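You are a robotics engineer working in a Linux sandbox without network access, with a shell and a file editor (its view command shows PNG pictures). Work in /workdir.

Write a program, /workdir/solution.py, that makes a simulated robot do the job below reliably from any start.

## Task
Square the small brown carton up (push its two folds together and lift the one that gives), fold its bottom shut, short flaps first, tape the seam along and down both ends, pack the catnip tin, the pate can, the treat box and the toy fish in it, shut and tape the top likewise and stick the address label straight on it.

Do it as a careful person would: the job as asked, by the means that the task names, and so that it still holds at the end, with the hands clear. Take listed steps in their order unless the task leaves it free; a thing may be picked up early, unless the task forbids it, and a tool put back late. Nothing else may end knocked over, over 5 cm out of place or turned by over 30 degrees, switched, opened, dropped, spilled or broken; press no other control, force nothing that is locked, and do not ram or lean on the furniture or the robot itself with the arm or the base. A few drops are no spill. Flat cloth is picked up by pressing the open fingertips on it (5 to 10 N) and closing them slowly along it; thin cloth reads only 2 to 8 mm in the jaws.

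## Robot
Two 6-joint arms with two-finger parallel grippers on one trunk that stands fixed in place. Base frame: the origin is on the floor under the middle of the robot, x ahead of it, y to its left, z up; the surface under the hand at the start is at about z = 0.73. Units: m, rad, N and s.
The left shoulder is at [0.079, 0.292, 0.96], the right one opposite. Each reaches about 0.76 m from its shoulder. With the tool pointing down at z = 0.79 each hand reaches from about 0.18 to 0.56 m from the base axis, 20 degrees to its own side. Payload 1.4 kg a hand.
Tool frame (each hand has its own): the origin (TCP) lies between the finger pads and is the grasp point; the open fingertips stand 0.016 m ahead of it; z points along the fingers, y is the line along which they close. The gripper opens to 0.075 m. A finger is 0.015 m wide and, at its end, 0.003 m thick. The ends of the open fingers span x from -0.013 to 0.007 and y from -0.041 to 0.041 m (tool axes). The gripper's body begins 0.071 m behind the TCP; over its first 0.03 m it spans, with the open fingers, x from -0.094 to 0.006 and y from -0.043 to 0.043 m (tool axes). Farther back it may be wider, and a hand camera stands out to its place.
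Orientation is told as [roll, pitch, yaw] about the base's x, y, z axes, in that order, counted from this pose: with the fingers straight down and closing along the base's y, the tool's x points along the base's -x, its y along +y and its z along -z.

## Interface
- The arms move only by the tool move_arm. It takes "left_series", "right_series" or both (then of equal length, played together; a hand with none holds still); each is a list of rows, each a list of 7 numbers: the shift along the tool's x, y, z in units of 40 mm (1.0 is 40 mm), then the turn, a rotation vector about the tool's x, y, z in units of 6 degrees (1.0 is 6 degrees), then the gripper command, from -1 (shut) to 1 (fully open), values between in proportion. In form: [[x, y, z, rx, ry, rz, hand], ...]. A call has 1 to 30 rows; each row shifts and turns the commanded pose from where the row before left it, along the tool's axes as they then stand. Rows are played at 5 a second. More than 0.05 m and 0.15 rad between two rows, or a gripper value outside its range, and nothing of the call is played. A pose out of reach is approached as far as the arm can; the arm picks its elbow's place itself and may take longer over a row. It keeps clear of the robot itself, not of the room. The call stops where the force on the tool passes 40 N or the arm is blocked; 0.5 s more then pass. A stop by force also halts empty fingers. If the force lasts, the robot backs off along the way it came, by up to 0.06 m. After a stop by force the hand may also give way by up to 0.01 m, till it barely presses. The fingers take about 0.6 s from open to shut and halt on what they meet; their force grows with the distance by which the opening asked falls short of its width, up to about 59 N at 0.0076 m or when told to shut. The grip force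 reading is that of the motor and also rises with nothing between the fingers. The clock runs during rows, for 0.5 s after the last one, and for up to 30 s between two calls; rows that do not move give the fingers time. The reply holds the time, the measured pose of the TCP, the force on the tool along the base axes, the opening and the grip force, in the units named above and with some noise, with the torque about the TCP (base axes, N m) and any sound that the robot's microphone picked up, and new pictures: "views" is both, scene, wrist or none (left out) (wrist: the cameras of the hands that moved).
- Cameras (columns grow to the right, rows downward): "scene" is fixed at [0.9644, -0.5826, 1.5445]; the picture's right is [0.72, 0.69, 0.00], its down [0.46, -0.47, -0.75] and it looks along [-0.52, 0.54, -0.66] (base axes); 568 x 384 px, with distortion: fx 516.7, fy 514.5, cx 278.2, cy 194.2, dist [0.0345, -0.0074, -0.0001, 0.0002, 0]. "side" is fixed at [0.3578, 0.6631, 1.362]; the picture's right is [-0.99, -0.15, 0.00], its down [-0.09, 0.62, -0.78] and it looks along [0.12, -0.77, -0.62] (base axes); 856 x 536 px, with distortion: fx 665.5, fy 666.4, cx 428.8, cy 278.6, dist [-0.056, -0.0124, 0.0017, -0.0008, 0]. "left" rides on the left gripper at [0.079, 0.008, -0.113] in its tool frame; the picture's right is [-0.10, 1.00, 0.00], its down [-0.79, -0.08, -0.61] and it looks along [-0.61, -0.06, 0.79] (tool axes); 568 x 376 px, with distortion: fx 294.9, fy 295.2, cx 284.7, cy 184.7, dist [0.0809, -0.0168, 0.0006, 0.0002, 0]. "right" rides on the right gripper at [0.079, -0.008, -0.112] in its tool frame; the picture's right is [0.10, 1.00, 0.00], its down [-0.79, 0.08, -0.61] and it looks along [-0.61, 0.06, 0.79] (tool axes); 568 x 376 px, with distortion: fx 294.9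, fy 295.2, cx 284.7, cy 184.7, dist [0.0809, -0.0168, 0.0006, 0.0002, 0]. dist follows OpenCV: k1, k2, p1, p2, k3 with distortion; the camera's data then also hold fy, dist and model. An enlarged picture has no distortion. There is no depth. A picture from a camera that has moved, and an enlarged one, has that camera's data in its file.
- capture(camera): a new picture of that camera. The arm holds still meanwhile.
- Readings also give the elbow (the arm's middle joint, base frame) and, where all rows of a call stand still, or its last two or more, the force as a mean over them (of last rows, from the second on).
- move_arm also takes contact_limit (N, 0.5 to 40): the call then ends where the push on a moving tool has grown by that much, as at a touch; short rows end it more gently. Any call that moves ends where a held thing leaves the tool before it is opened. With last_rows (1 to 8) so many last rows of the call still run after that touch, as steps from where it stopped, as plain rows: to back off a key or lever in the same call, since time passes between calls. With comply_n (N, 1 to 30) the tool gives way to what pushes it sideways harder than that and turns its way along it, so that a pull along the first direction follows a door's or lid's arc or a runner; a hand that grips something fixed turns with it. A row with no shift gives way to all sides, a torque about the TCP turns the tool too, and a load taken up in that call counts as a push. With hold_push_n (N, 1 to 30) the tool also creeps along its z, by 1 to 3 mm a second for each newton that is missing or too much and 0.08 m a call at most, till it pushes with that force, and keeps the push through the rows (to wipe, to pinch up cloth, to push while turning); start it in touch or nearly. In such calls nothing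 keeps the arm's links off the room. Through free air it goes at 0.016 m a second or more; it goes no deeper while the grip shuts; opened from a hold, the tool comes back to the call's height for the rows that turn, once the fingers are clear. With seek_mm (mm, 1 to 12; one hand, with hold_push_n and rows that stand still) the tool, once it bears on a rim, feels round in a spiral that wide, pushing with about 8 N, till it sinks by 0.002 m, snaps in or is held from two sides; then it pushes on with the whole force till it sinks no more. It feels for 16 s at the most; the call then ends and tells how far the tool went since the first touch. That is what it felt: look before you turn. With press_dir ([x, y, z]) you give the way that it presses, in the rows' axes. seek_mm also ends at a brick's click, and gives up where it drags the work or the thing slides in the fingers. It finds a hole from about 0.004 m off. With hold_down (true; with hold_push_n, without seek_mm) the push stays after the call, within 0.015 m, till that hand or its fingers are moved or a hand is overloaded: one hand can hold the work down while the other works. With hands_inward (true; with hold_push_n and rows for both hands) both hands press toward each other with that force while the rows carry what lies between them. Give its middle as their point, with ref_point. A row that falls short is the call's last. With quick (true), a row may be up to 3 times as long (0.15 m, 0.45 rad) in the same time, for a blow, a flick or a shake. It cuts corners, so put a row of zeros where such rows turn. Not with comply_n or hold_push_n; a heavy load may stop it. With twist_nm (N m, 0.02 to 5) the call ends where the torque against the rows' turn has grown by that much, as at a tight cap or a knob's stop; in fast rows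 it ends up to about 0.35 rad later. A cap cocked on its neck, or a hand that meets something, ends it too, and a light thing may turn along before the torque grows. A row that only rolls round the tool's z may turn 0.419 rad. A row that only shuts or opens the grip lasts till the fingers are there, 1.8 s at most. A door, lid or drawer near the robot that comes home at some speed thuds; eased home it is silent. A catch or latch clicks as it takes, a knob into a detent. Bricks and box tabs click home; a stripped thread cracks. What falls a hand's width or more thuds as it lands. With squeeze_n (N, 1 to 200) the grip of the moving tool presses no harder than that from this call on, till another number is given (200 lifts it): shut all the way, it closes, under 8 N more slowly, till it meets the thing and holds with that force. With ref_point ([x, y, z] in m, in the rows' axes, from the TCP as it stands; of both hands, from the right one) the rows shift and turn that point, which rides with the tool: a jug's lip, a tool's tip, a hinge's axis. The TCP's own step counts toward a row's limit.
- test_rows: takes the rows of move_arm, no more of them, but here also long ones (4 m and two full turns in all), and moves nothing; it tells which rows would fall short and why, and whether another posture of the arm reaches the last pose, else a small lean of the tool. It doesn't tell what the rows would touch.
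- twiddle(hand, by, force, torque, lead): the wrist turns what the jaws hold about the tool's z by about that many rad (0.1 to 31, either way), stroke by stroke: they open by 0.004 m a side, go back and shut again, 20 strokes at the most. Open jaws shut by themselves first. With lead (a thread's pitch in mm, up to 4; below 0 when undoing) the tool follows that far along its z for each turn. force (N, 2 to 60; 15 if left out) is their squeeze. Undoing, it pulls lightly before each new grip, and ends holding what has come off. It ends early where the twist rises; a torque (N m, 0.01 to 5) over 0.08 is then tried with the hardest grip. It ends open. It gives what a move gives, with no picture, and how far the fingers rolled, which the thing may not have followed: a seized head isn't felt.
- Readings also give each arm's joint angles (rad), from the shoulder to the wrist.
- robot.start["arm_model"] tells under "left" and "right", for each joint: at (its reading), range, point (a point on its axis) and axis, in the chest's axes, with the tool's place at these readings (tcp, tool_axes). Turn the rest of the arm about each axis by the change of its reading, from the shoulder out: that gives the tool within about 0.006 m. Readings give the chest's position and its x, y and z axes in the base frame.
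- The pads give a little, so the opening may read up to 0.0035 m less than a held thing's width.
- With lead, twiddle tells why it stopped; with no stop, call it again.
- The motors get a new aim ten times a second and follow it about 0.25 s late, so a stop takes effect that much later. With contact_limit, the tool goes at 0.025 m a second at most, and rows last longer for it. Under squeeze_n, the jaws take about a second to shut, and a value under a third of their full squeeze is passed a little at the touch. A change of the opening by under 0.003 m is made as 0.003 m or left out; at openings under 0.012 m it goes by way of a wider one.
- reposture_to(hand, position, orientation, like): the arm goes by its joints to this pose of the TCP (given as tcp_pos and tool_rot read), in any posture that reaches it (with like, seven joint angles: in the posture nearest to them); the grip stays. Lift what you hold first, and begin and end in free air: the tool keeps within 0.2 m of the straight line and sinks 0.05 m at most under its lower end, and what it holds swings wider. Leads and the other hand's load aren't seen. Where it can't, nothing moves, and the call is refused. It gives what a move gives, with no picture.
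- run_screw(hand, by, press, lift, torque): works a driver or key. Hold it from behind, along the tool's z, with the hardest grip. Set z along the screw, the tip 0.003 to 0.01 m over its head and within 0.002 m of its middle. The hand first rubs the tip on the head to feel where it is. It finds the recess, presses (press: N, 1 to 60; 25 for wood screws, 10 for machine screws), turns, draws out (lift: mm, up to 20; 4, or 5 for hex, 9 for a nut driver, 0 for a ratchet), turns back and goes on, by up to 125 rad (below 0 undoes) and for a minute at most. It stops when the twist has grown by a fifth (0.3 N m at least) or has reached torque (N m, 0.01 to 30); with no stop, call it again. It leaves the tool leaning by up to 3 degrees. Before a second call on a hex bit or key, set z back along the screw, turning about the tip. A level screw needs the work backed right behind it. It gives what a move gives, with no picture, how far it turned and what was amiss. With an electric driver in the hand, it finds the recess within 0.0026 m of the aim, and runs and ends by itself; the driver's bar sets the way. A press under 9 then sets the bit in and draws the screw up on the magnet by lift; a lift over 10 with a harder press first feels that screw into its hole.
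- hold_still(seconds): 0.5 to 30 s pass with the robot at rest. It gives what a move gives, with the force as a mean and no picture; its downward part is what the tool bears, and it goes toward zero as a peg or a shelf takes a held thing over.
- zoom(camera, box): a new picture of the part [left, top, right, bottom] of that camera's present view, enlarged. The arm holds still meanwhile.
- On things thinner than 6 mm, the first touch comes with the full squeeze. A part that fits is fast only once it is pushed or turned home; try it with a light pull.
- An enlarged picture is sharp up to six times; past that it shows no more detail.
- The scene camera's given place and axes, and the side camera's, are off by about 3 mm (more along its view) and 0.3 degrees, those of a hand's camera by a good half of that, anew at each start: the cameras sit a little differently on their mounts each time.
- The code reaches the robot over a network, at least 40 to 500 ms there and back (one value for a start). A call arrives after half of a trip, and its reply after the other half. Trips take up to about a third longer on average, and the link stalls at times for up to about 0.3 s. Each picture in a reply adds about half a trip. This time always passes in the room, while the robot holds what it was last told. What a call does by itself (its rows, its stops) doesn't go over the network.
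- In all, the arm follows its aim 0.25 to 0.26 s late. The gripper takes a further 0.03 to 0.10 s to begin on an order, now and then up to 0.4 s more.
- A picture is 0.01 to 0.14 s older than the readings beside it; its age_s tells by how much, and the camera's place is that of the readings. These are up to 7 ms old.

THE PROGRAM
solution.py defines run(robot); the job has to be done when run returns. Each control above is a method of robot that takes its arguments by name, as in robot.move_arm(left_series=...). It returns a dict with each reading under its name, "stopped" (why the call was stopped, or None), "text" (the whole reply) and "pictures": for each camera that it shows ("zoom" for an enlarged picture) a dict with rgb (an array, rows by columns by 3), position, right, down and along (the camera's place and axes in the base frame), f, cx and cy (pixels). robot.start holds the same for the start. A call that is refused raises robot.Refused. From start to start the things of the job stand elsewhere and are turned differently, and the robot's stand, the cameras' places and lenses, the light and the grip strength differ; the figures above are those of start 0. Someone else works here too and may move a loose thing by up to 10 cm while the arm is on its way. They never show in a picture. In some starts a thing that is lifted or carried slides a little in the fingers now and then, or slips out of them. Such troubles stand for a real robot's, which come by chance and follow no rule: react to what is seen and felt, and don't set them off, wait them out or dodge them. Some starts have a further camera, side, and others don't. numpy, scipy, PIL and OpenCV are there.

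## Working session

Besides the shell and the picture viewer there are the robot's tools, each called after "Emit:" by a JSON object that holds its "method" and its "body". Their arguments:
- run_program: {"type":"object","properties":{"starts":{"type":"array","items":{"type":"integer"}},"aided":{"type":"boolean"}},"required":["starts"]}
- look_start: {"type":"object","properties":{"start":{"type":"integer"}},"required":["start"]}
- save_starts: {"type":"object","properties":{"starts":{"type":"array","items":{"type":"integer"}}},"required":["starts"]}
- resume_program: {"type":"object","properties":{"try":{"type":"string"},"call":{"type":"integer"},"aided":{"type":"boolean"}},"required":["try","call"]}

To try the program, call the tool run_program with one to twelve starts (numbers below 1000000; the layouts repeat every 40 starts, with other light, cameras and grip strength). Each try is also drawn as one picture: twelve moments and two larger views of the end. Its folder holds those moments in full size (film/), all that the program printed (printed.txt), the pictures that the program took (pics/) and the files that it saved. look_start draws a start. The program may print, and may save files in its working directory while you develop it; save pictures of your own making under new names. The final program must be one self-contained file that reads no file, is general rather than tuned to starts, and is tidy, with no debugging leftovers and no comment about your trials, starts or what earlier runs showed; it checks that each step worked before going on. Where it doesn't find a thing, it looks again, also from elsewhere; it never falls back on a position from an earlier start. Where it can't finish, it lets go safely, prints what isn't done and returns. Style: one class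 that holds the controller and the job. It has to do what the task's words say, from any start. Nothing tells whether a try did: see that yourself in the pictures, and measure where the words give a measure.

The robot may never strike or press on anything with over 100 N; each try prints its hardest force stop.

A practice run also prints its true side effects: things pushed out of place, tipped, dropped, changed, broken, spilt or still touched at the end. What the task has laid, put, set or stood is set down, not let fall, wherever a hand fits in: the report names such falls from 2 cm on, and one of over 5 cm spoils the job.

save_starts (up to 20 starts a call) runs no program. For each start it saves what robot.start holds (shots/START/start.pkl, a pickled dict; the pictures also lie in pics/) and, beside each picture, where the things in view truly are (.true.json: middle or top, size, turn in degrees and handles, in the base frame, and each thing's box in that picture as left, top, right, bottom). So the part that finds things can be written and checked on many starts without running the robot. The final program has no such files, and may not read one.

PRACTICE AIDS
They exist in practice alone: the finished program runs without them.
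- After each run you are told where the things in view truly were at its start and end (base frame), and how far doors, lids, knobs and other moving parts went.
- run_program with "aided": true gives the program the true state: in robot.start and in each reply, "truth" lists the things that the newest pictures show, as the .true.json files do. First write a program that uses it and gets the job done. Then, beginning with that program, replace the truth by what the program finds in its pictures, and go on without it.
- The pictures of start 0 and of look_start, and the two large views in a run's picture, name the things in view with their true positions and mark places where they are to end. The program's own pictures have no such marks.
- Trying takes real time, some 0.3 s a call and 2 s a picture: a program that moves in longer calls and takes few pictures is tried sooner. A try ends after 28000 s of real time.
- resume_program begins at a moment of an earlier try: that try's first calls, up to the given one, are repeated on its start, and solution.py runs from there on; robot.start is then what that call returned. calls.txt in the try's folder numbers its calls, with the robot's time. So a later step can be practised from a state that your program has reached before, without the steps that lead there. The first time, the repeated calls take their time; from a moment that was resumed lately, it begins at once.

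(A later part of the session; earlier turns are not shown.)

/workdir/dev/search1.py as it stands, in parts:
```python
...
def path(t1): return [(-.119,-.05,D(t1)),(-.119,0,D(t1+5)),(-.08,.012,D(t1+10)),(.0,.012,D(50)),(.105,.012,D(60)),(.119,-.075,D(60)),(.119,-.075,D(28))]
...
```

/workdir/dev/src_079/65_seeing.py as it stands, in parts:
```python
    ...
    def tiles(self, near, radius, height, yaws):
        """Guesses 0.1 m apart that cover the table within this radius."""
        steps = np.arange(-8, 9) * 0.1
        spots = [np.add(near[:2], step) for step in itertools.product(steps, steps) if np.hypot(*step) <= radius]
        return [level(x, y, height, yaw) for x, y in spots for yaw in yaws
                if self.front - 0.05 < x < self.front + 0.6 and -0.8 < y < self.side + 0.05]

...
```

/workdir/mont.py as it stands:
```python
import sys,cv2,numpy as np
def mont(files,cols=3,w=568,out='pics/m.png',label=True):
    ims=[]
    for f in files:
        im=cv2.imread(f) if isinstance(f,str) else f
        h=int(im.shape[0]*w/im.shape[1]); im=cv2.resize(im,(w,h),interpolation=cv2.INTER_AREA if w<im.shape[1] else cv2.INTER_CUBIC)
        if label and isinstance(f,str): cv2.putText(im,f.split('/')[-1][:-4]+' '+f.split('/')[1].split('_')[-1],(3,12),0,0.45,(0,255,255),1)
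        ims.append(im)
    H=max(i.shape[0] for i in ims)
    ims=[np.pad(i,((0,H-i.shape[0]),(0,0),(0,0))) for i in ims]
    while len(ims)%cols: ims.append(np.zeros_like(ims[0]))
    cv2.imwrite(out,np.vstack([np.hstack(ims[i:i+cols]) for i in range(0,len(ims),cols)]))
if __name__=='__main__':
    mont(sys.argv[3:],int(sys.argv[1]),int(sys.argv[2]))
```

Emit:
{"method": "run_program", "body": {"starts": [122,123,124,125,126,127,128,129,130,131,132,133]}}

```text
start 122: the program ran to its end; ended at 1714 s after 742 calls; force stops 0; side effects: none; picture: runs/079_start122/film.png
truly, at the start (base frame, m): small brown carton middle [0.445, 0.078, 0.734], turned -99.0 degrees; catnip tin middle [0.372, -0.208, 0.75], turned -87.0 degrees; small brown carton inside top [0.401, 0.085, 0.81], turned -99.0 degrees; pate can middle [0.292, -0.332, 0.747], turned 6.0 degrees; treat box middle [0.445, -0.271, 0.748], turned 17.0 degrees; toy fish middle [0.374, -0.374, 0.743], turned -131.0 degrees; address label middle [0.592, -0.35, 0.807], turned -67.0 degrees; small brown carton left bottom flap middle [0.366, 0.121, 0.74], turned to 0.0 degrees (shut 90.0, open 0.0); small brown carton front bottom flap middle [0.357, 0.092, 0.734], turned to 0.0 degrees (shut 90.0, open 0.0); small brown carton left wall middle [0.45, 0.108, 0.74], turned to 2.0 degrees (shut 90.0, open 0.0); small brown carton back bottom flap middle [0.333, -0.056, 0.743], turned to 0.0 degrees (shut 90.0, open 0.0); small brown carton right bottom flap middle [0.333, -0.086, 0.736], turned to -0.0 degrees (shut 90.0, open 0.0); small brown carton back wall middle [0.421, -0.07, 0.743], turned to 178.0 degrees (shut 90.0, open 0.0); small brown carton left top flap middle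 [0.534, 0.094, 0.74], turned to 0.0 degrees (shut 90.0, open 0.0); small brown carton right wall middle [0.416, -0.1, 0.736], turned to 2.0 degrees (shut 90.0, open 0.0); small brown carton front top flap middle [0.533, 0.064, 0.734], turned to 0.0 degrees (shut 90.0, open 0.0)
truly, at the end (base frame, m): small brown carton middle [0.45, -0.016, 0.784], turned -156.0 degrees; catnip tin middle [0.455, 0.033, 0.756], turned -122.0 degrees; small brown carton inside top [0.419, 0.054, 0.74], turned -156.0 degrees; pate can middle [0.406, 0.014, 0.754], turned 178.0 degrees; treat box middle [0.417, 0.091, 0.754], turned -65.0 degrees; toy fish middle [0.349, 0.06, 0.75], turned -155.0 degrees; address label middle [0.43, 0.022, 0.837], turned -66.0 degrees
truly, parts that move: small brown carton left bottom flap turns from 90 (shut) to 0 (open) degrees: 0 at the start, 0 to 154.6 on the way, 89.7 at the end; small brown carton front bottom flap turns from 90 (shut) to 0 (open) degrees: 0 at the start, -1.9 to 90.5 on the way, 90 at the end; small brown carton left wall turns from 90 (shut) to 0 (open) degrees: 2 at the start, 2 to 105.7 on the way, 89 at the end; small brown carton back bottom flap turns from 90 (shut) to 0 (open) degrees: 0 at the start, -16.6 to 90.5 on the way, 90 at the end; small brown carton right bottom flap turns from 90 (shut) to 0 (open) degrees: -0 at the start, -0 to 154.7 on the way, 89.7 at the end; small brown carton back wall turns from 90 (shut) to 0 (open) degrees: 178 at the start, 45 to 178 on the way, 91 at the end; small brown carton left top flap turns from 90 (shut) to 0 (open) degrees: 0 at the start, -62.1 to 156.6 on the way, 94.4 at the end; small brown carton right wall turns from 90 (shut) to 0 (open) degrees: 2 at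 the start, 2 to 135 on the way, 89 at the end
The carton is packed, taped and labelled.

start 123: the program ran to its end; ended at 2146 s after 829 calls; force stops 0; side effects: none; picture: runs/079_start123/film.png
truly, at the start (base frame, m): small brown carton middle [0.465, 0.194, 0.734], turned -53.0 degrees; catnip tin middle [0.339, -0.003, 0.75], turned 161.0 degrees; small brown carton inside top [0.429, 0.167, 0.81], turned -53.0 degrees; pate can middle [0.265, -0.176, 0.747], turned -85.0 degrees; treat box middle [0.436, -0.091, 0.748], turned -20.0 degrees; toy fish middle [0.292, -0.073, 0.743], turned 175.0 degrees; address label middle [0.565, -0.157, 0.807], turned -119.0 degrees; small brown carton left bottom flap middle [0.379, 0.167, 0.74], turned to 0.0 degrees (shut 90.0, open 0.0); small brown carton left wall middle [0.447, 0.218, 0.74], turned to 2.0 degrees (shut 90.0, open 0.0); small brown carton front bottom flap middle [0.394, 0.141, 0.734], turned to 0.0 degrees (shut 90.0, open 0.0); small brown carton left top flap middle [0.516, 0.268, 0.74], turned to 0.0 degrees (shut 90.0, open 0.0); small brown carton front top flap middle [0.537, 0.247, 0.734], turned to 0.0 degrees (shut 90.0, open 0.0); red tape gun middle [0.396, 0.45, 0.761], turned 5.0 degrees; small brown carton back bottom flap middle [0.483, 0.02, 0.743], turned to 0.0 degrees (shut 90.0, open 0.0); small brown carton back wall middle [0.554, 0.073, 0.743], turned to 178.0 degrees (shut 90.0, open 0.0); small brown carton right bottom flap middle [0.504, -0.002, 0.736], turned to -0.0 degrees (shut 90.0, open 0.0)
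truly, at the end (base frame, m): small brown carton middle [0.444, -0.015, 0.784], turned -156.0 degrees; catnip tin middle [0.45, 0.035, 0.757], turned 130.0 degrees; small brown carton inside top [0.413, 0.055, 0.74], turned -156.0 degrees; pate can middle [0.402, 0.015, 0.754], turned 82.0 degrees; treat box middle [0.411, 0.091, 0.754], turned 114.0 degrees; toy fish middle [0.342, 0.063, 0.75], turned -156.0 degrees; address label middle [0.423, 0.023, 0.837], turned -65.0 degrees
truly, parts that move: small brown carton left bottom flap turns from 90 (shut) to 0 (open) degrees: 0 at the start, 0 to 156.1 on the way, 89.7 at the end; small brown carton left wall turns from 90 (shut) to 0 (open) degrees: 2 at the start, 2 to 135 on the way, 89.5 at the end; small brown carton front bottom flap turns from 90 (shut) to 0 (open) degrees: 0 at the start, -4.3 to 90.6 on the way, 90 at the end; small brown carton left top flap turns from 90 (shut) to 0 (open) degrees: 0 at the start, -61.1 to 153.6 on the way, 93 at the end; small brown carton front top flap turns from 90 (shut) to 0 (open) degrees: 0 at the start, -60 to 90.5 on the way, 90.5 at the end; small brown carton back bottom flap turns from 90 (shut) to 0 (open) degrees: 0 at the start, -17.7 to 90.6 on the way, 90 at the end; small brown carton back wall turns from 90 (shut) to 0 (open) degrees: 178 at the start, 45 to 178 on the way, 90.5 at the end; small brown carton right bottom flap turns from 90 (shut) to 0 (open) degrees: -0 at the start, -0.1 to 156.9 on the way, 89.7 at the end
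The carton is packed, taped and labelled.

start 124: the program ran to its end; ended at 2257 s after 821 calls; force stops 0; side effects: none; picture: runs/079_start124/film.png
truly, at the start (base frame, m): small brown carton middle [0.353, 0.236, 0.734], turned -74.0 degrees; catnip tin middle [0.214, 0.108, 0.75], turned -174.0 degrees; small brown carton inside top [0.31, 0.223, 0.81], turned -74.0 degrees; pate can middle [0.276, -0.156, 0.747], turned -6.0 degrees; treat box middle [0.433, -0.081, 0.748], turned 174.0 degrees; toy fish middle [0.375, -0.194, 0.743], turned 116.0 degrees; address label middle [0.532, -0.157, 0.807], turned -107.0 degrees; small brown carton left wall middle [0.345, 0.265, 0.74], turned to 2.0 degrees (shut 90.0, open 0.0); small brown carton left bottom flap middle [0.263, 0.241, 0.74], turned to 0.0 degrees (shut 90.0, open 0.0); small brown carton front bottom flap middle [0.268, 0.211, 0.734], turned to 0.0 degrees (shut 90.0, open 0.0); small brown carton left top flap middle [0.426, 0.288, 0.74], turned to 0.0 degrees (shut 90.0, open 0.0); small brown carton front top flap middle [0.438, 0.261, 0.734], turned to 0.0 degrees (shut 90.0, open 0.0); small brown carton back wall middle [0.395, 0.092, 0.743], turned to 178.0 degrees (shut 90.0, open 0.0); small brown carton back bottom flap middle [0.31, 0.067, 0.743], turned to 0.0 degrees (shut 90.0, open 0.0); small brown carton right wall middle [0.404, 0.063, 0.736], turned to 2.0 degrees (shut 90.0, open 0.0); small brown carton back top flap middle [0.481, 0.117, 0.743], turned to 0.0 degrees (shut 90.0, open 0.0)
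truly, at the end (base frame, m): small brown carton middle [0.431, -0.012, 0.784], turned -147.0 degrees; catnip tin middle [0.425, 0.037, 0.756], turned 131.0 degrees; pate can middle [0.381, 0.008, 0.754], turned 169.0 degrees; toy fish middle [0.316, 0.046, 0.75], turned -146.0 degrees; address label middle [0.399, 0.024, 0.837], turned -57.0 degrees
truly, parts that move: small brown carton left wall turns from 90 (shut) to 0 (open) degrees: 2 at the start, 2 to 135 on the way, 87.7 at the end; small brown carton left bottom flap turns from 90 (shut) to 0 (open) degrees: 0 at the start, 0 to 153.7 on the way, 89.7 at the end; small brown carton front bottom flap turns from 90 (shut) to 0 (open) degrees: 0 at the start, -4.5 to 90.4 on the way, 90 at the end; small brown carton left top flap turns from 90 (shut) to 0 (open) degrees: 0 at the start, -62.3 to 157.9 on the way, 95.4 at the end; small brown carton front top flap turns from 90 (shut) to 0 (open) degrees: 0 at the start, -60.5 to 90.5 on the way, 90.4 at the end; small brown carton back wall turns from 90 (shut) to 0 (open) degrees: 178 at the start, 45 to 178 on the way, 92.3 at the end; small brown carton back bottom flap turns from 90 (shut) to 0 (open) degrees: 0 at the start, -16.3 to 90.4 on the way, 90 at the end; small brown carton right wall turns from 90 (shut) to 0 (open) degrees: 2 at the start, 2 to 135 on the way, 87.7 at the end
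The carton is packed, taped and labelled.

start 125: the program ran to its end; ended at 1768 s after 701 calls; force stops 0; side effects: none; picture: runs/079_start125/film.png
truly, at the start (base frame, m): small brown carton middle [0.537, 0.112, 0.734], turned -97.0 degrees; catnip tin middle [0.411, -0.237, 0.75], turned -90.0 degrees; small brown carton inside top [0.493, 0.117, 0.81], turned -97.0 degrees; pate can middle [0.42, -0.315, 0.747], turned -177.0 degrees; treat box middle [0.526, -0.195, 0.748], turned -180.0 degrees; toy fish middle [0.528, -0.31, 0.743], turned 59.0 degrees; address label middle [0.658, -0.239, 0.807], turned -69.0 degrees; small brown carton right bottom flap middle [0.432, -0.057, 0.736], turned to -0.0 degrees (shut 90.0, open 0.0); small brown carton back bottom flap middle [0.431, -0.027, 0.743], turned to 0.0 degrees (shut 90.0, open 0.0); small brown carton right wall middle [0.516, -0.067, 0.736], turned to 2.0 degrees (shut 90.0, open 0.0); small brown carton front bottom flap middle [0.449, 0.122, 0.734], turned to 0.0 degrees (shut 90.0, open 0.0); small brown carton back wall middle [0.52, -0.037, 0.743], turned to 178.0 degrees (shut 90.0, open 0.0); small brown carton left bottom flap middle [0.456, 0.152, 0.74], turned to 0.0 degrees (shut 90.0, open 0.0); small brown carton right top flap middle [0.601, -0.076, 0.736], turned to -0.0 degrees (shut 90.0, open 0.0); label feeder middle [0.682, -0.23, 0.769], turned -69.0 degrees; small brown carton back top flap middle [0.608, -0.047, 0.743], turned to 0.0 degrees (shut 90.0, open 0.0)
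truly, at the end (base frame, m): small brown carton middle [0.45, -0.016, 0.784], turned -156.0 degrees; catnip tin middle [0.456, 0.034, 0.756], turned -142.0 degrees; small brown carton inside top [0.419, 0.054, 0.74], turned -156.0 degrees; pate can middle [0.408, 0.011, 0.754], turned -50.0 degrees; treat box middle [0.423, 0.094, 0.754], turned 115.0 degrees; toy fish middle [0.354, 0.064, 0.75], turned -155.0 degrees; address label middle [0.435, 0.025, 0.837], turned -66.0 degrees
truly, parts that move: small brown carton right bottom flap turns from 90 (shut) to 0 (open) degrees: -0 at the start, -0 to 157.5 on the way, 89.7 at the end; small brown carton back bottom flap turns from 90 (shut) to 0 (open) degrees: 0 at the start, -14.8 to 90.6 on the way, 90 at the end; small brown carton right wall turns from 90 (shut) to 0 (open) degrees: 2 at the start, 2 to 91.5 on the way, 90.3 at the end; small brown carton front bottom flap turns from 90 (shut) to 0 (open) degrees: 0 at the start, -3.3 to 90.6 on the way, 90 at the end; small brown carton back wall turns from 90 (shut) to 0 (open) degrees: 178 at the start, 45.2 to 178 on the way, 89.7 at the end; small brown carton left bottom flap turns from 90 (shut) to 0 (open) degrees: 0 at the start, 0 to 157.1 on the way, 89.7 at the end; small brown carton right top flap turns from 90 (shut) to 0 (open) degrees: -0 at the start, -59.7 to 153.2 on the way, 92.4 at the end; small brown carton back top flap turns from 90 (shut) to 0 (open) degrees: 0 at the start, -61 to 90.5 on the way, 90.4 at the end
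The carton is packed, taped and labelled.

start 126: the program ran to its end; ended at 2010 s after 735 calls; force stops 0; side effects: none; picture: runs/079_start126/film.png
truly, at the start (base frame, m): small brown carton middle [0.488, 0.244, 0.734], turned -74.0 degrees; catnip tin middle [0.493, -0.072, 0.75], turned -105.0 degrees; small brown carton inside top [0.445, 0.232, 0.81], turned -74.0 degrees; pate can middle [0.446, -0.17, 0.747], turned 119.0 degrees; treat box middle [0.574, -0.107, 0.748], turned -1.0 degrees; toy fish middle [0.556, -0.197, 0.743], turned 142.0 degrees; address label middle [0.67, -0.085, 0.807], turned -76.0 degrees; small brown carton left bottom flap middle [0.398, 0.25, 0.74], turned to 0.0 degrees (shut 90.0, open 0.0); small brown carton front bottom flap middle [0.403, 0.22, 0.734], turned to 0.0 degrees (shut 90.0, open 0.0); small brown carton left wall middle [0.48, 0.273, 0.74], turned to 2.0 degrees (shut 90.0, open 0.0); small brown carton back bottom flap middle [0.444, 0.076, 0.743], turned to 0.0 degrees (shut 90.0, open 0.0); small brown carton right bottom flap middle [0.456, 0.048, 0.736], turned to -0.0 degrees (shut 90.0, open 0.0); small brown carton back wall middle [0.529, 0.1, 0.743], turned to 178.0 degrees (shut 90.0, open 0.0); small brown carton left top flap middle [0.562, 0.296, 0.74], turned to 0.0 degrees (shut 90.0, open 0.0); small brown carton right wall middle [0.537, 0.071, 0.736], turned to 2.0 degrees (shut 90.0, open 0.0); small brown carton front top flap middle [0.574, 0.269, 0.734], turned to 0.0 degrees (shut 90.0, open 0.0)
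truly, at the end (base frame, m): small brown carton middle [0.495, -0.018, 0.784], turned -155.0 degrees; catnip tin middle [0.497, 0.034, 0.756], turned -139.0 degrees; small brown carton inside top [0.463, 0.052, 0.74], turned -155.0 degrees; pate can middle [0.452, 0.009, 0.754], turned -88.0 degrees; treat box middle [0.456, 0.09, 0.754], turned -65.0 degrees; address label middle [0.475, 0.026, 0.837], turned -65.0 degrees
truly, parts that move: small brown carton left bottom flap turns from 90 (shut) to 0 (open) degrees: 0 at the start, 0 to 154.6 on the way, 89.7 at the end; small brown carton front bottom flap turns from 90 (shut) to 0 (open) degrees: 0 at the start, -1.4 to 90.5 on the way, 90 at the end; small brown carton left wall turns from 90 (shut) to 0 (open) degrees: 2 at the start, 2 to 135 on the way, 89 at the end; small brown carton back bottom flap turns from 90 (shut) to 0 (open) degrees: 0 at the start, -16.5 to 90.5 on the way, 90 at the end; small brown carton right bottom flap turns from 90 (shut) to 0 (open) degrees: -0 at the start, -0 to 154.8 on the way, 89.7 at the end; small brown carton back wall turns from 90 (shut) to 0 (open) degrees: 178 at the start, 45 to 178 on the way, 91 at the end; small brown carton left top flap turns from 90 (shut) to 0 (open) degrees: 0 at the start, -62 to 157.5 on the way, 95.3 at the end; small brown carton right wall turns from 90 (shut) to 0 (open) degrees: 2 at the start, 2 to 135 on the way, 89 at the end
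The carton is packed, taped and labelled.

start 127: the program ran to its end; ended at 1744 s after 706 calls; force stops 0; side effects: none; picture: runs/079_start127/film.png
truly, at the start (base frame, m): small brown carton middle [0.429, 0.033, 0.734], turned -12.0 degrees; catnip tin middle [0.664, -0.195, 0.75], turned -89.0 degrees; small brown carton inside top [0.421, -0.011, 0.81], turned -12.0 degrees; pate can middle [0.366, -0.325, 0.747], turned 42.0 degrees; treat box middle [0.486, -0.217, 0.748], turned -116.0 degrees; toy fish middle [0.499, -0.367, 0.743], turned -90.0 degrees; address label middle [0.618, -0.302, 0.807], turned -99.0 degrees; small brown carton left wall middle [0.4, 0.039, 0.74], turned to 2.0 degrees (shut 90.0, open 0.0); small brown carton left bottom flap middle [0.383, -0.044, 0.74], turned to 0.0 degrees (shut 90.0, open 0.0); small brown carton left top flap middle [0.417, 0.122, 0.74], turned to 0.0 degrees (shut 90.0, open 0.0); small brown carton front bottom flap middle [0.412, -0.054, 0.734], turned to 0.0 degrees (shut 90.0, open 0.0); small brown carton front top flap middle [0.447, 0.12, 0.734], turned to 0.0 degrees (shut 90.0, open 0.0); small brown carton back bottom flap middle [0.559, -0.084, 0.743], turned to 0.0 degrees (shut 90.0, open 0.0); label feeder middle [0.644, -0.306, 0.769], turned -99.0 degrees; small brown carton right bottom flap middle [0.589, -0.086, 0.736], turned to -0.0 degrees (shut 90.0, open 0.0); small brown carton back wall middle [0.576, 0.003, 0.743], turned to 178.0 degrees (shut 90.0, open 0.0)
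truly, at the end (base frame, m): small brown carton middle [0.453, -0.016, 0.784], turned -155.0 degrees; catnip tin middle [0.456, 0.033, 0.756], turned -104.0 degrees; small brown carton inside top [0.421, 0.054, 0.74], turned -155.0 degrees; pate can middle [0.399, 0.006, 0.754], turned -156.0 degrees; treat box middle [0.422, 0.091, 0.754], turned -65.0 degrees; toy fish middle [0.348, 0.06, 0.75], turned 25.0 degrees; address label middle [0.426, 0.022, 0.837], turned -66.0 degrees
truly, parts that move: small brown carton left wall turns from 90 (shut) to 0 (open) degrees: 2 at the start, 2 to 109.9 on the way, 88.5 at the end; small brown carton left bottom flap turns from 90 (shut) to 0 (open) degrees: 0 at the start, 0 to 155.2 on the way, 89.7 at the end; small brown carton left top flap turns from 90 (shut) to 0 (open) degrees: 0 at the start, -62.1 to 157.1 on the way, 94.7 at the end; small brown carton front bottom flap turns from 90 (shut) to 0 (open) degrees: 0 at the start, -1.8 to 90.5 on the way, 90 at the end; small brown carton front top flap turns from 90 (shut) to 0 (open) degrees: 0 at the start, -59.7 to 90.5 on the way, 90.4 at the end; small brown carton back bottom flap turns from 90 (shut) to 0 (open) degrees: 0 at the start, -18.5 to 90.5 on the way, 90 at the end; small brown carton right bottom flap turns from 90 (shut) to 0 (open) degrees: -0 at the start, -0.1 to 157.3 on the way, 89.7 at the end; small brown carton back wall turns from 90 (shut) to 0 (open) degrees: 178 at the start, 45 to 178 on the way, 91.5 at the end
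The carton is packed, taped and labelled.

start 128: the program ran to its end; ended at 1774 s after 730 calls; force stops 0; side effects: none; picture: runs/079_start128/film.png
truly, at the start (base frame, m): small brown carton middle [0.447, 0.085, 0.734], turned -76.0 degrees; catnip tin middle [0.478, -0.223, 0.75], turned -92.0 degrees; small brown carton inside top [0.404, 0.073, 0.81], turned -76.0 degrees; pate can middle [0.352, -0.28, 0.747], turned -25.0 degrees; treat box middle [0.719, -0.037, 0.748], turned -165.0 degrees; toy fish middle [0.551, -0.28, 0.743], turned 120.0 degrees; address label middle [0.644, -0.272, 0.807], turned -98.0 degrees; small brown carton left bottom flap middle [0.357, 0.093, 0.74], turned to 0.0 degrees (shut 90.0, open 0.0); small brown carton front bottom flap middle [0.361, 0.062, 0.734], turned to 0.0 degrees (shut 90.0, open 0.0); small brown carton left wall middle [0.44, 0.114, 0.74], turned to 2.0 degrees (shut 90.0, open 0.0); small brown carton back bottom flap middle [0.399, -0.083, 0.743], turned to 0.0 degrees (shut 90.0, open 0.0); small brown carton left top flap middle [0.522, 0.135, 0.74], turned to 0.0 degrees (shut 90.0, open 0.0); small brown carton back wall middle [0.485, -0.061, 0.743], turned to 178.0 degrees (shut 90.0, open 0.0); small brown carton front top flap middle [0.533, 0.107, 0.734], turned to 0.0 degrees (shut 90.0, open 0.0); small brown carton back top flap middle [0.571, -0.039, 0.743], turned to 0.0 degrees (shut 90.0, open 0.0); label feeder middle [0.669, -0.276, 0.769], turned -98.0 degrees
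truly, at the end (base frame, m): small brown carton middle [0.44, -0.018, 0.784], turned -156.0 degrees; catnip tin middle [0.443, 0.031, 0.756], turned -125.0 degrees; small brown carton inside top [0.409, 0.052, 0.74], turned -156.0 degrees; pate can middle [0.396, 0.009, 0.754], turned 140.0 degrees; treat box middle [0.403, 0.09, 0.754], turned 112.0 degrees; toy fish middle [0.335, 0.056, 0.75], turned -154.0 degrees; address label middle [0.394, 0.08, 0.837], turned -65.0 degrees
truly, parts that move: small brown carton left bottom flap turns from 90 (shut) to 0 (open) degrees: 0 at the start, 0 to 156.8 on the way, 89.7 at the end; small brown carton front bottom flap turns from 90 (shut) to 0 (open) degrees: 0 at the start, -4.7 to 90.6 on the way, 90 at the end; small brown carton left wall turns from 90 (shut) to 0 (open) degrees: 2 at the start, 2 to 134.3 on the way, 89.3 at the end; small brown carton back bottom flap turns from 90 (shut) to 0 (open) degrees: 0 at the start, -17.3 to 90.5 on the way, 90 at the end; small brown carton left top flap turns from 90 (shut) to 0 (open) degrees: 0 at the start, -62 to 155.5 on the way, 93.9 at the end; small brown carton back wall turns from 90 (shut) to 0 (open) degrees: 178 at the start, 45.7 to 178 on the way, 90.7 at the end; small brown carton front top flap turns from 90 (shut) to 0 (open) degrees: 0 at the start, -60.3 to 90.6 on the way, 90.5 at the end; small brown carton back top flap turns from 90 (shut) to 0 (open) degrees: 0 at the start, -61.8 to 90.6 on the way, 90.5 at the end
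The carton is packed, taped and labelled.

start 129: the program ran to its end; ended at 1812 s after 722 calls; force stops 0; side effects: none; picture: runs/079_start129/film.png
truly, at the start (base frame, m): small brown carton middle [0.386, 0.184, 0.734], turned -88.0 degrees; catnip tin middle [0.315, -0.132, 0.75], turned 44.0 degrees; small brown carton inside top [0.341, 0.183, 0.81], turned -88.0 degrees; pate can middle [0.376, -0.234, 0.747], turned 81.0 degrees; treat box middle [0.411, -0.149, 0.748], turned -55.0 degrees; toy fish middle [0.575, -0.089, 0.743], turned -155.0 degrees; address label middle [0.559, -0.229, 0.807], turned -118.0 degrees; small brown carton front bottom flap middle [0.297, 0.181, 0.734], turned to 0.0 degrees (shut 90.0, open 0.0); small brown carton left bottom flap middle [0.3, 0.211, 0.74], turned to 0.0 degrees (shut 90.0, open 0.0); small brown carton back bottom flap middle [0.303, 0.031, 0.743], turned to 0.0 degrees (shut 90.0, open 0.0); small brown carton left wall middle [0.385, 0.214, 0.74], turned to 2.0 degrees (shut 90.0, open 0.0); small brown carton right wall middle [0.393, 0.004, 0.736], turned to 2.0 degrees (shut 90.0, open 0.0); small brown carton right bottom flap middle [0.308, 0.001, 0.736], turned to -0.0 degrees (shut 90.0, open 0.0); small brown carton back wall middle [0.392, 0.034, 0.743], turned to 178.0 degrees (shut 90.0, open 0.0); small brown carton right top flap middle [0.478, 0.007, 0.736], turned to -0.0 degrees (shut 90.0, open 0.0); small brown carton left top flap middle [0.47, 0.217, 0.74], turned to 0.0 degrees (shut 90.0, open 0.0)
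truly, at the end (base frame, m): small brown carton middle [0.442, -0.017, 0.784], turned -156.0 degrees; catnip tin middle [0.45, 0.035, 0.757], turned 29.0 degrees; small brown carton inside top [0.41, 0.053, 0.74], turned -156.0 degrees; pate can middle [0.403, 0.012, 0.753], turned -135.0 degrees; treat box middle [0.41, 0.091, 0.754], turned -66.0 degrees; toy fish middle [0.341, 0.061, 0.75], turned -156.0 degrees; address label middle [0.42, 0.027, 0.837], turned -65.0 degrees
truly, parts that move: small brown carton front bottom flap turns from 90 (shut) to 0 (open) degrees: 0 at the start, -4.6 to 90.6 on the way, 90 at the end; small brown carton left bottom flap turns from 90 (shut) to 0 (open) degrees: 0 at the start, 0 to 155.9 on the way, 89.7 at the end; small brown carton back bottom flap turns from 90 (shut) to 0 (open) degrees: 0 at the start, -14.7 to 90.6 on the way, 90 at the end; small brown carton left wall turns from 90 (shut) to 0 (open) degrees: 2 at the start, 2 to 135 on the way, 89 at the end; small brown carton right wall turns from 90 (shut) to 0 (open) degrees: 2 at the start, 2 to 89.7 on the way, 89 at the end; small brown carton right bottom flap turns from 90 (shut) to 0 (open) degrees: -0 at the start, -0 to 157.7 on the way, 89.7 at the end; small brown carton back wall turns from 90 (shut) to 0 (open) degrees: 178 at the start, 45 to 178 on the way, 91 at the end; small brown carton right top flap turns from 90 (shut) to 0 (open) degrees: -0 at the start, -61.1 to 154.4 on the way, 93.2 at the end
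The carton is packed, taped and labelled.

start 130: the program ran to its end; ended at 2264 s after 846 calls; force stops 0; side effects: none; picture: runs/079_start130/film.png
truly, at the start (base frame, m): small brown carton middle [0.483, 0.185, 0.734], turned -106.0 degrees; catnip tin middle [0.403, -0.113, 0.75], turned 77.0 degrees; small brown carton inside top [0.44, 0.197, 0.81], turned -106.0 degrees; pate can middle [0.391, -0.215, 0.747], turned 114.0 degrees; treat box middle [0.67, 0.013, 0.748], turned -162.0 degrees; toy fish middle [0.302, -0.079, 0.743], turned -103.0 degrees; address label middle [0.64, -0.14, 0.807], turned -84.0 degrees; small brown carton front bottom flap middle [0.398, 0.21, 0.734], turned to 0.0 degrees (shut 90.0, open 0.0); small brown carton back bottom flap middle [0.355, 0.066, 0.743], turned to 0.0 degrees (shut 90.0, open 0.0); small brown carton left bottom flap middle [0.41, 0.238, 0.74], turned to 0.0 degrees (shut 90.0, open 0.0); small brown carton left wall middle [0.491, 0.214, 0.74], turned to 2.0 degrees (shut 90.0, open 0.0); small brown carton back wall middle [0.441, 0.041, 0.743], turned to 178.0 degrees (shut 90.0, open 0.0); small brown carton left top flap middle [0.573, 0.19, 0.74], turned to 0.0 degrees (shut 90.0, open 0.0); small brown carton front top flap middle [0.568, 0.16, 0.734], turned to 0.0 degrees (shut 90.0, open 0.0); small brown carton back top flap middle [0.526, 0.016, 0.743], turned to 0.0 degrees (shut 90.0, open 0.0); small brown carton right top flap middle [0.514, -0.012, 0.736], turned to -0.0 degrees (shut 90.0, open 0.0)
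truly, at the end (base frame, m): small brown carton middle [0.449, -0.013, 0.784], turned -155.0 degrees; catnip tin middle [0.455, 0.039, 0.757], turned 23.0 degrees; small brown carton inside top [0.417, 0.056, 0.74], turned -155.0 degrees; pate can middle [0.407, 0.018, 0.753], turned -112.0 degrees; treat box middle [0.417, 0.098, 0.754], turned -65.0 degrees; toy fish middle [0.35, 0.066, 0.75], turned -155.0 degrees; address label middle [0.427, 0.029, 0.837], turned -65.0 degrees; small brown carton back top flap middle [0.402, 0.092, 0.835], turned to 90.5 degrees (shut 90.0, open 0.0)
truly, parts that move: small brown carton front bottom flap turns from 90 (shut) to 0 (open) degrees: 0 at the start, -12.2 to 90.7 on the way, 90 at the end; small brown carton back bottom flap turns from 90 (shut) to 0 (open) degrees: 0 at the start, -15.7 to 90.7 on the way, 90 at the end; small brown carton left bottom flap turns from 90 (shut) to 0 (open) degrees: 0 at the start, 0 to 159 on the way, 89.7 at the end; small brown carton left wall turns from 90 (shut) to 0 (open) degrees: 2 at the start, 2 to 135 on the way, 90.4 at the end; small brown carton back wall turns from 90 (shut) to 0 (open) degrees: 178 at the start, 45 to 178 on the way, 89.6 at the end; small brown carton left top flap turns from 90 (shut) to 0 (open) degrees: 0 at the start, -62.4 to 158.9 on the way, 96 at the end; small brown carton front top flap turns from 90 (shut) to 0 (open) degrees: 0 at the start, -59.5 to 90.6 on the way, 90.5 at the end; small brown carton back top flap turns from 90 (shut) to 0 (open) degrees: 0 at the start, -62 to 90.7 on the way, 90.5 at the end
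The carton is packed, taped and labelled.

start 131: the program ran to its end; ended at 2064 s after 780 calls; force stops 0; side effects: none; picture: runs/079_start131/film.png
truly, at the start (base frame, m): small brown carton middle [0.406, 0.284, 0.734], turned -96.0 degrees; catnip tin middle [0.258, -0.005, 0.75], turned -66.0 degrees; small brown carton inside top [0.361, 0.289, 0.81], turned -96.0 degrees; pate can middle [0.335, -0.116, 0.747], turned 37.0 degrees; treat box middle [0.36, -0.029, 0.748], turned 93.0 degrees; toy fish middle [0.573, -0.02, 0.743], turned -96.0 degrees; address label middle [0.476, -0.157, 0.807], turned -102.0 degrees; small brown carton left bottom flap middle [0.324, 0.323, 0.74], turned to 0.0 degrees (shut 90.0, open 0.0); small brown carton front bottom flap middle [0.317, 0.293, 0.734], turned to 0.0 degrees (shut 90.0, open 0.0); small brown carton back bottom flap middle [0.301, 0.144, 0.743], turned to 0.0 degrees (shut 90.0, open 0.0); small brown carton left wall middle [0.409, 0.314, 0.74], turned to 2.0 degrees (shut 90.0, open 0.0); small brown carton back wall middle [0.389, 0.135, 0.743], turned to 178.0 degrees (shut 90.0, open 0.0); small brown carton left top flap middle [0.493, 0.304, 0.74], turned to 0.0 degrees (shut 90.0, open 0.0); label feeder middle [0.502, -0.163, 0.769], turned -102.0 degrees; small brown carton front top flap middle [0.494, 0.274, 0.734], turned to 0.0 degrees (shut 90.0, open 0.0); small brown carton back top flap middle [0.478, 0.125, 0.743], turned to 0.0 degrees (shut 90.0, open 0.0)
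truly, at the end (base frame, m): small brown carton middle [0.44, -0.016, 0.784], turned -156.0 degrees; catnip tin middle [0.448, 0.035, 0.757], turned -131.0 degrees; small brown carton inside top [0.41, 0.054, 0.74], turned -156.0 degrees; pate can middle [0.398, 0.017, 0.753], turned -155.0 degrees; treat box middle [0.405, 0.094, 0.754], turned 113.0 degrees; toy fish middle [0.337, 0.062, 0.75], turned -156.0 degrees; address label middle [0.421, 0.028, 0.837], turned -66.0 degrees
truly, parts that move: small brown carton left bottom flap turns from 90 (shut) to 0 (open) degrees: 0 at the start, 0 to 155.1 on the way, 89.7 at the end; small brown carton front bottom flap turns from 90 (shut) to 0 (open) degrees: 0 at the start, 0 to 90.6 on the way, 90 at the end; small brown carton back bottom flap turns from 90 (shut) to 0 (open) degrees: 0 at the start, -18 to 90.6 on the way, 90 at the end; small brown carton left wall turns from 90 (shut) to 0 (open) degrees: 2 at the start, 2 to 109.5 on the way, 89.9 at the end; small brown carton back wall turns from 90 (shut) to 0 (open) degrees: 178 at the start, 45 to 178 on the way, 90.1 at the end; small brown carton left top flap turns from 90 (shut) to 0 (open) degrees: 0 at the start, -62.1 to 153.7 on the way, 93.1 at the end; small brown carton front top flap turns from 90 (shut) to 0 (open) degrees: 0 at the start, -60.9 to 90.6 on the way, 90.5 at the end; small brown carton back top flap turns from 90 (shut) to 0 (open) degrees: 0 at the start, -60.9 to 90.6 on the way, 90.5 at the end
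The carton is packed, taped and labelled.

start 132: the program ran to its end; ended at 1999 s after 809 calls; force stops 0; side effects: none; picture: runs/079_start132/film.png
truly, at the start (base frame, m): small brown carton middle [0.447, 0.195, 0.734], turned -74.0 degrees; catnip tin middle [0.365, -0.11, 0.75], turned -66.0 degrees; small brown carton inside top [0.404, 0.183, 0.81], turned -74.0 degrees; pate can middle [0.395, -0.232, 0.747], turned -44.0 degrees; treat box middle [0.522, -0.13, 0.748], turned -167.0 degrees; toy fish middle [0.527, -0.244, 0.743], turned 27.0 degrees; address label middle [0.623, -0.12, 0.807], turned -98.0 degrees; small brown carton left bottom flap middle [0.357, 0.201, 0.74], turned to 0.0 degrees (shut 90.0, open 0.0); small brown carton front bottom flap middle [0.361, 0.171, 0.734], turned to 0.0 degrees (shut 90.0, open 0.0); small brown carton left wall middle [0.438, 0.224, 0.74], turned to 2.0 degrees (shut 90.0, open 0.0); small brown carton back bottom flap middle [0.402, 0.027, 0.743], turned to 0.0 degrees (shut 90.0, open 0.0); small brown carton right bottom flap middle [0.414, -0.001, 0.736], turned to -0.0 degrees (shut 90.0, open 0.0); small brown carton back wall middle [0.488, 0.051, 0.743], turned to 178.0 degrees (shut 90.0, open 0.0); small brown carton left top flap middle [0.52, 0.247, 0.74], turned to 0.0 degrees (shut 90.0, open 0.0); small brown carton right wall middle [0.496, 0.022, 0.736], turned to 2.0 degrees (shut 90.0, open 0.0); small brown carton front top flap middle [0.532, 0.219, 0.734], turned to 0.0 degrees (shut 90.0, open 0.0)
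truly, at the end (base frame, m): small brown carton middle [0.441, -0.015, 0.784], turned -155.0 degrees; catnip tin middle [0.453, 0.038, 0.757], turned -106.0 degrees; small brown carton inside top [0.409, 0.055, 0.74], turned -155.0 degrees; treat box middle [0.405, 0.091, 0.754], turned 115.0 degrees; toy fish middle [0.334, 0.063, 0.75], turned 24.0 degrees; address label middle [0.418, 0.026, 0.837], turned -66.0 degrees
truly, parts that move: small brown carton left bottom flap turns from 90 (shut) to 0 (open) degrees: 0 at the start, 0 to 158.2 on the way, 89.7 at the end; small brown carton front bottom flap turns from 90 (shut) to 0 (open) degrees: 0 at the start, -5.1 to 90.6 on the way, 90 at the end; small brown carton left wall turns from 90 (shut) to 0 (open) degrees: 2 at the start, 2 to 135 on the way, 90 at the end; small brown carton back bottom flap turns from 90 (shut) to 0 (open) degrees: 0 at the start, -17.5 to 90.6 on the way, 90 at the end; small brown carton right bottom flap turns from 90 (shut) to 0 (open) degrees: -0 at the start, -0 to 156.3 on the way, 89.7 at the end; small brown carton back wall turns from 90 (shut) to 0 (open) degrees: 178 at the start, 45 to 178 on the way, 90 at the end; small brown carton left top flap turns from 90 (shut) to 0 (open) degrees: 0 at the start, -61.9 to 136.4 on the way, 90 at the end; small brown carton right wall turns from 90 (shut) to 0 (open) degrees: 2 at the start, 2 to 135 on the way, 90 at the end
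The carton is packed, taped and labelled.

start 133: the program ran to its end; ended at 1715 s after 719 calls; force stops 0; side effects: none; picture: runs/079_start133/film.png
truly, at the start (base frame, m): small brown carton middle [0.51, 0.09, 0.734], turned -90.0 degrees; catnip tin middle [0.368, -0.232, 0.75], turned -73.0 degrees; small brown carton inside top [0.465, 0.09, 0.81], turned -90.0 degrees; pate can middle [0.368, -0.329, 0.747], turned -166.0 degrees; treat box middle [0.455, -0.261, 0.748], turned -74.0 degrees; toy fish middle [0.528, -0.366, 0.743], turned 50.0 degrees; address label middle [0.64, -0.29, 0.807], turned -90.0 degrees; small brown carton front bottom flap middle [0.421, 0.09, 0.734], turned to 0.0 degrees (shut 90.0, open 0.0); small brown carton left bottom flap middle [0.425, 0.12, 0.74], turned to 0.0 degrees (shut 90.0, open 0.0); small brown carton back bottom flap middle [0.421, -0.06, 0.743], turned to 0.0 degrees (shut 90.0, open 0.0); small brown carton right bottom flap middle [0.425, -0.09, 0.736], turned to -0.0 degrees (shut 90.0, open 0.0); small brown carton left wall middle [0.51, 0.12, 0.74], turned to 2.0 degrees (shut 90.0, open 0.0); small brown carton back wall middle [0.51, -0.06, 0.743], turned to 178.0 degrees (shut 90.0, open 0.0); small brown carton right wall middle [0.51, -0.09, 0.736], turned to 2.0 degrees (shut 90.0, open 0.0); small brown carton left top flap middle [0.595, 0.12, 0.74], turned to 0.0 degrees (shut 90.0, open 0.0); small brown carton front top flap middle [0.599, 0.09, 0.734], turned to 0.0 degrees (shut 90.0, open 0.0)
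truly, at the end (base frame, m): small brown carton middle [0.442, -0.018, 0.784], turned -155.0 degrees; catnip tin middle [0.446, 0.034, 0.757], turned -90.0 degrees; small brown carton inside top [0.41, 0.051, 0.74], turned -155.0 degrees; pate can middle [0.399, 0.011, 0.754], turned 0.0 degrees; treat box middle [0.407, 0.088, 0.754], turned -63.0 degrees; toy fish middle [0.341, 0.054, 0.75], turned -153.0 degrees; address label middle [0.422, 0.022, 0.837], turned -65.0 degrees
truly, parts that move: small brown carton front bottom flap turns from 90 (shut) to 0 (open) degrees: 0 at the start, -3.2 to 90.5 on the way, 90 at the end; small brown carton left bottom flap turns from 90 (shut) to 0 (open) degrees: 0 at the start, 0 to 155.6 on the way, 89.7 at the end; small brown carton back bottom flap turns from 90 (shut) to 0 (open) degrees: 0 at the start, -17.9 to 90.5 on the way, 90 at the end; small brown carton right bottom flap turns from 90 (shut) to 0 (open) degrees: -0 at the start, -0 to 156.2 on the way, 89.7 at the end; small brown carton left wall turns from 90 (shut) to 0 (open) degrees: 2 at the start, 2 to 134.4 on the way, 89 at the end; small brown carton back wall turns from 90 (shut) to 0 (open) degrees: 178 at the start, 45.6 to 178 on the way, 91 at the end; small brown carton right wall turns from 90 (shut) to 0 (open) degrees: 2 at the start, 2 to 134.4 on the way, 89 at the end; small brown carton left top flap turns from 90 (shut) to 0 (open) degrees: 0 at the start, -61.8 to 156.8 on the way, 94.7 at the end
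The carton is packed, taped and labelled.
```

```bash
cd /workdir && cat w/v1.py && ls runs/079_start122 runs/079_start122/film && ls runs/079_start122/pics | tail -12 && python3 w/v1.py 079
```

```text
import sys,glob,os,cv2,numpy as np
sys.path.insert(0,'.')
from mont import mont
run=sys.argv[1]
tiles=[]
for d in sorted(glob.glob(f'runs/{run}_start*')):
    fs=sorted(glob.glob(d+'/pics/*_left.png'))
    seq=''.join(os.path.basename(f)[4].upper() for f in sorted(glob.glob(d+'/pics/*.png')) if not os.path.basename(f).startswith('000'))
    print(d[-7:],seq.replace('LR','.'))
    last=None
    for f in fs:
        im=cv2.imread(f); h=cv2.cvtColor(im,cv2.COLOR_BGR2HSV)[20:200,340:568]
        m=(h[...,0]>84)&(h[...,0]<100)&(h[...,1]>130)&(h[...,2]>110)
        if m.sum()>120: last=f
    print(last)
    im=cv2.imread(last)[0:220,320:568].copy()
    cv2.putText(im,d.split('_')[-1]+' '+os.path.basename(last)[:3],(3,212),0,0.45,(0,255,255),1)
    tiles.append(im)
mont(tiles,4,400)
runs/079_start122:
calls.txt
film
film.png
pics
printed.txt
solution.py

runs/079_start122/film:
00_0s.png
01_38s.png
02_125s.png
03_183s.png
04_256s.png
05_406s.png
06_564s.png
07_867s.png
08_1014s.png
09_1192s.png
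10_1473s.png
11_1714s.png
770_right.json
770_right.png
781_left.json
781_left.png
794_left.json
794_left.png
795_right.json
795_right.png
801_left.json
801_left.png
802_right.json
802_right.png
tart122 .............RRR......LL...L.......RL.R..RL.RL.R..RL......L..LL.RL..
runs/079_start122/pics/581_left.png
tart123 .............RRRR............LL...L.......R.RR.R.RL.RL.RL.RL......L..LL.RL..
runs/079_start123/pics/679_left.png
tart124 .............RRRR.......LL....L...L.........RL.RL.RL.RL......L..LL.RL..
runs/079_start124/pics/671_left.png
tart125 .............RRRRR......LL...L.......RL.RL.RL.RL......L..LL.RL..
runs/079_start125/pics/554_left.png
tart126 .............RRRR......LL...L.........RL.RL.RL.RL......L..LL.RL..
runs/079_start126/pics/613_left.png
tart127 .............RRRRR.......LL...L.......RL.RL.RL.RL......L..LL.RL..
runs/079_start127/pics/560_left.png
tart128 .............RRRRR......LL...L.......RL.RL.RL.RL......L..LL.RL..
runs/079_start128/pics/575_left.png
tart129 .............RRRR......LL...L.......RL.RL.RL.RL......L..LL.RL..
runs/079_start129/pics/567_left.png
tart130 .............R.RRRL......LL...L..L..L........RL.RL.RL.RL......L.L..LL.RL..
runs/079_start130/pics/682_left.png
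tart131 .............RRRR.......LLL...LLLL.......RL.RL.RR.RL.RL......L..LL.RL..
runs/079_start131/pics/545_left.png
tart132 .............RRRRRR......LL...LLLLLLL.......RL.RL.RL.RL......LLLL..LL.RL..
runs/079_start132/pics/659_left.png
tart133 .............RRRR......LL...L.......RL.RL.RL.RL......L..LL.RL..
runs/079_start133/pics/571_left.png
```

View /workdir/pics/m.png

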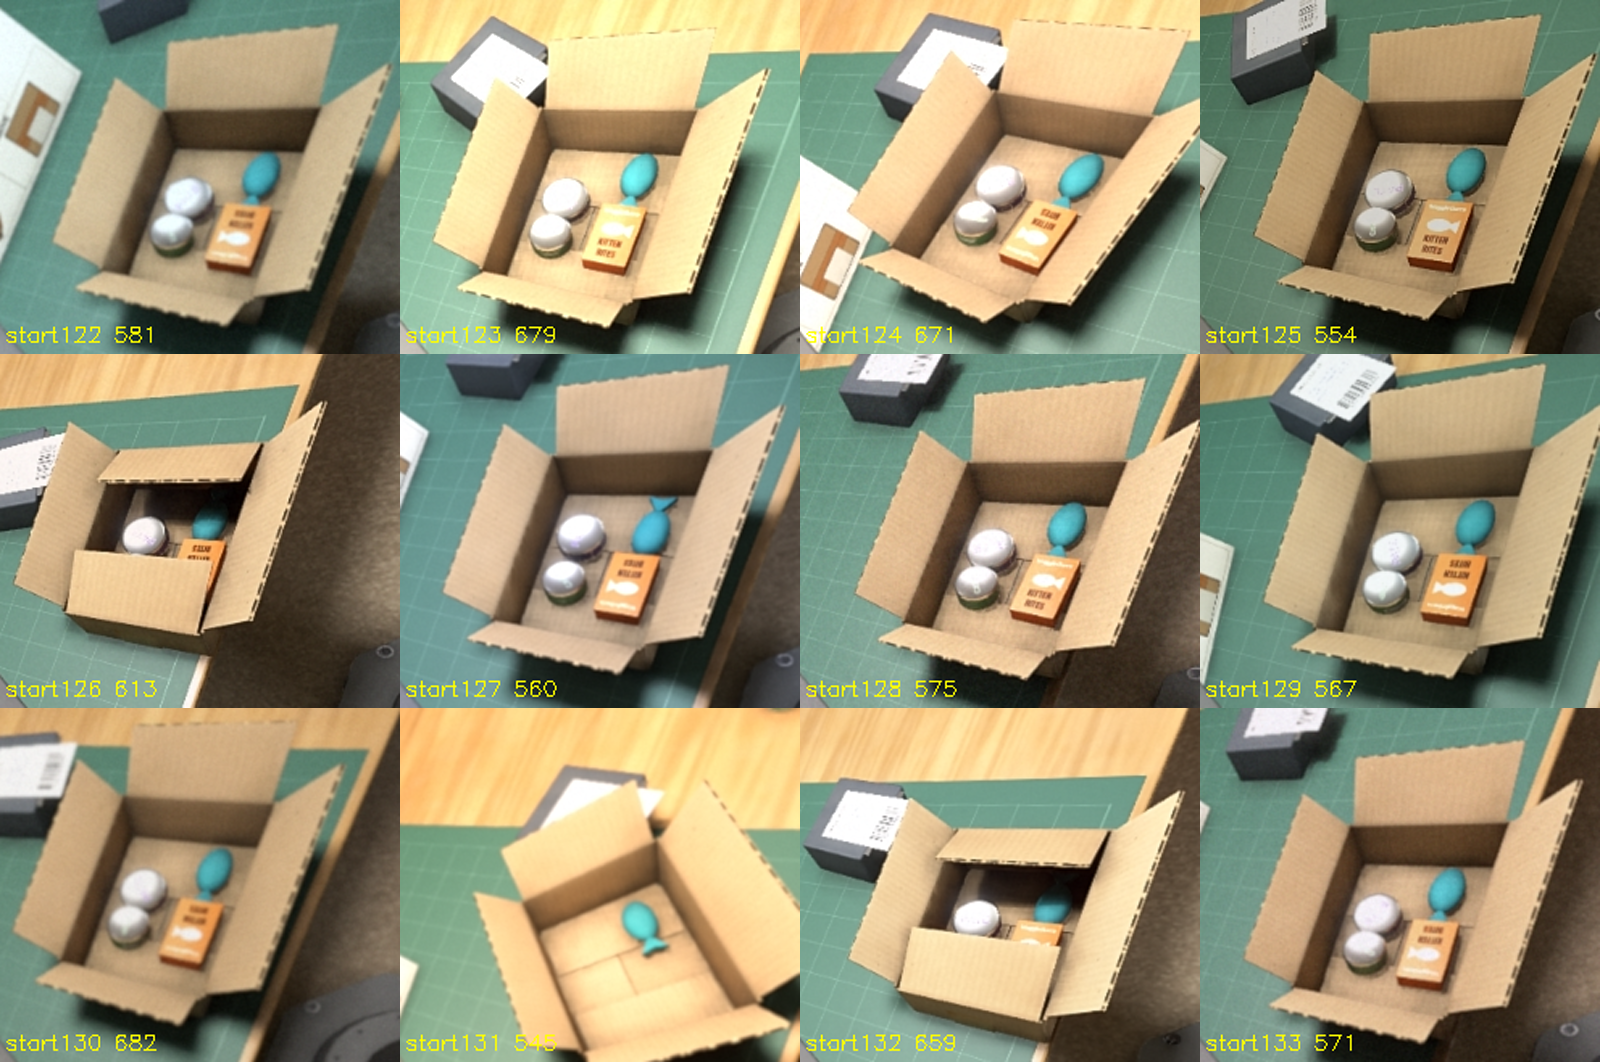

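```bash
cd /workdir && python3 -c "
import cv2
print(cv2.imread('runs/079_start122/film.png').shape, cv2.imread('runs/079_start122/film/11_1714s.png').shape)"; cat mont.py; cat > w/v2.py <<'E'
import sys,glob,os,cv2,numpy as np
sys.path.insert(0,'.')
from mont import mont
run=sys.argv[1]; tiles=[]
for d in sorted(glob.glob(f'runs/{run}_start*')):
    for cam,crop in (('left',np.s_[0:230,290:568]),('right',np.s_[0:230,0:278])):
        f=sorted(glob.glob(d+f'/pics/*_{cam}.png'),key=lambda f:int(os.path.basename(f).split('_')[0]))[-1]
        im=cv2.imread(f)[crop].copy()
        cv2.putText(im,d.split('_')[-1]+' '+os.path.basename(f)[:-4],(3,222),0,0.45,(0,255,255),1)
        tiles.append(im)
mont(tiles,6,330)
E
python3 w/v2.py 079
```

```text
(1000, 1280, 3) (400, 640, 3)
import sys,cv2,numpy as np
def mont(files,cols=3,w=568,out='pics/m.png',label=True):
    ims=[]
    for f in files:
        im=cv2.imread(f) if isinstance(f,str) else f
        h=int(im.shape[0]*w/im.shape[1]); im=cv2.resize(im,(w,h),interpolation=cv2.INTER_AREA if w<im.shape[1] else cv2.INTER_CUBIC)
        if label and isinstance(f,str): cv2.putText(im,f.split('/')[-1][:-4]+' '+f.split('/')[1].split('_')[-1],(3,12),0,0.45,(0,255,255),1)
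        ims.append(im)
    H=max(i.shape[0] for i in ims)
    ims=[np.pad(i,((0,H-i.shape[0]),(0,0),(0,0))) for i in ims]
    while len(ims)%cols: ims.append(np.zeros_like(ims[0]))
    cv2.imwrite(out,np.vstack([np.hstack(ims[i:i+cols]) for i in range(0,len(ims),cols)]))
if __name__=='__main__':
    mont(sys.argv[3:],int(sys.argv[1]),int(sys.argv[2]))
```

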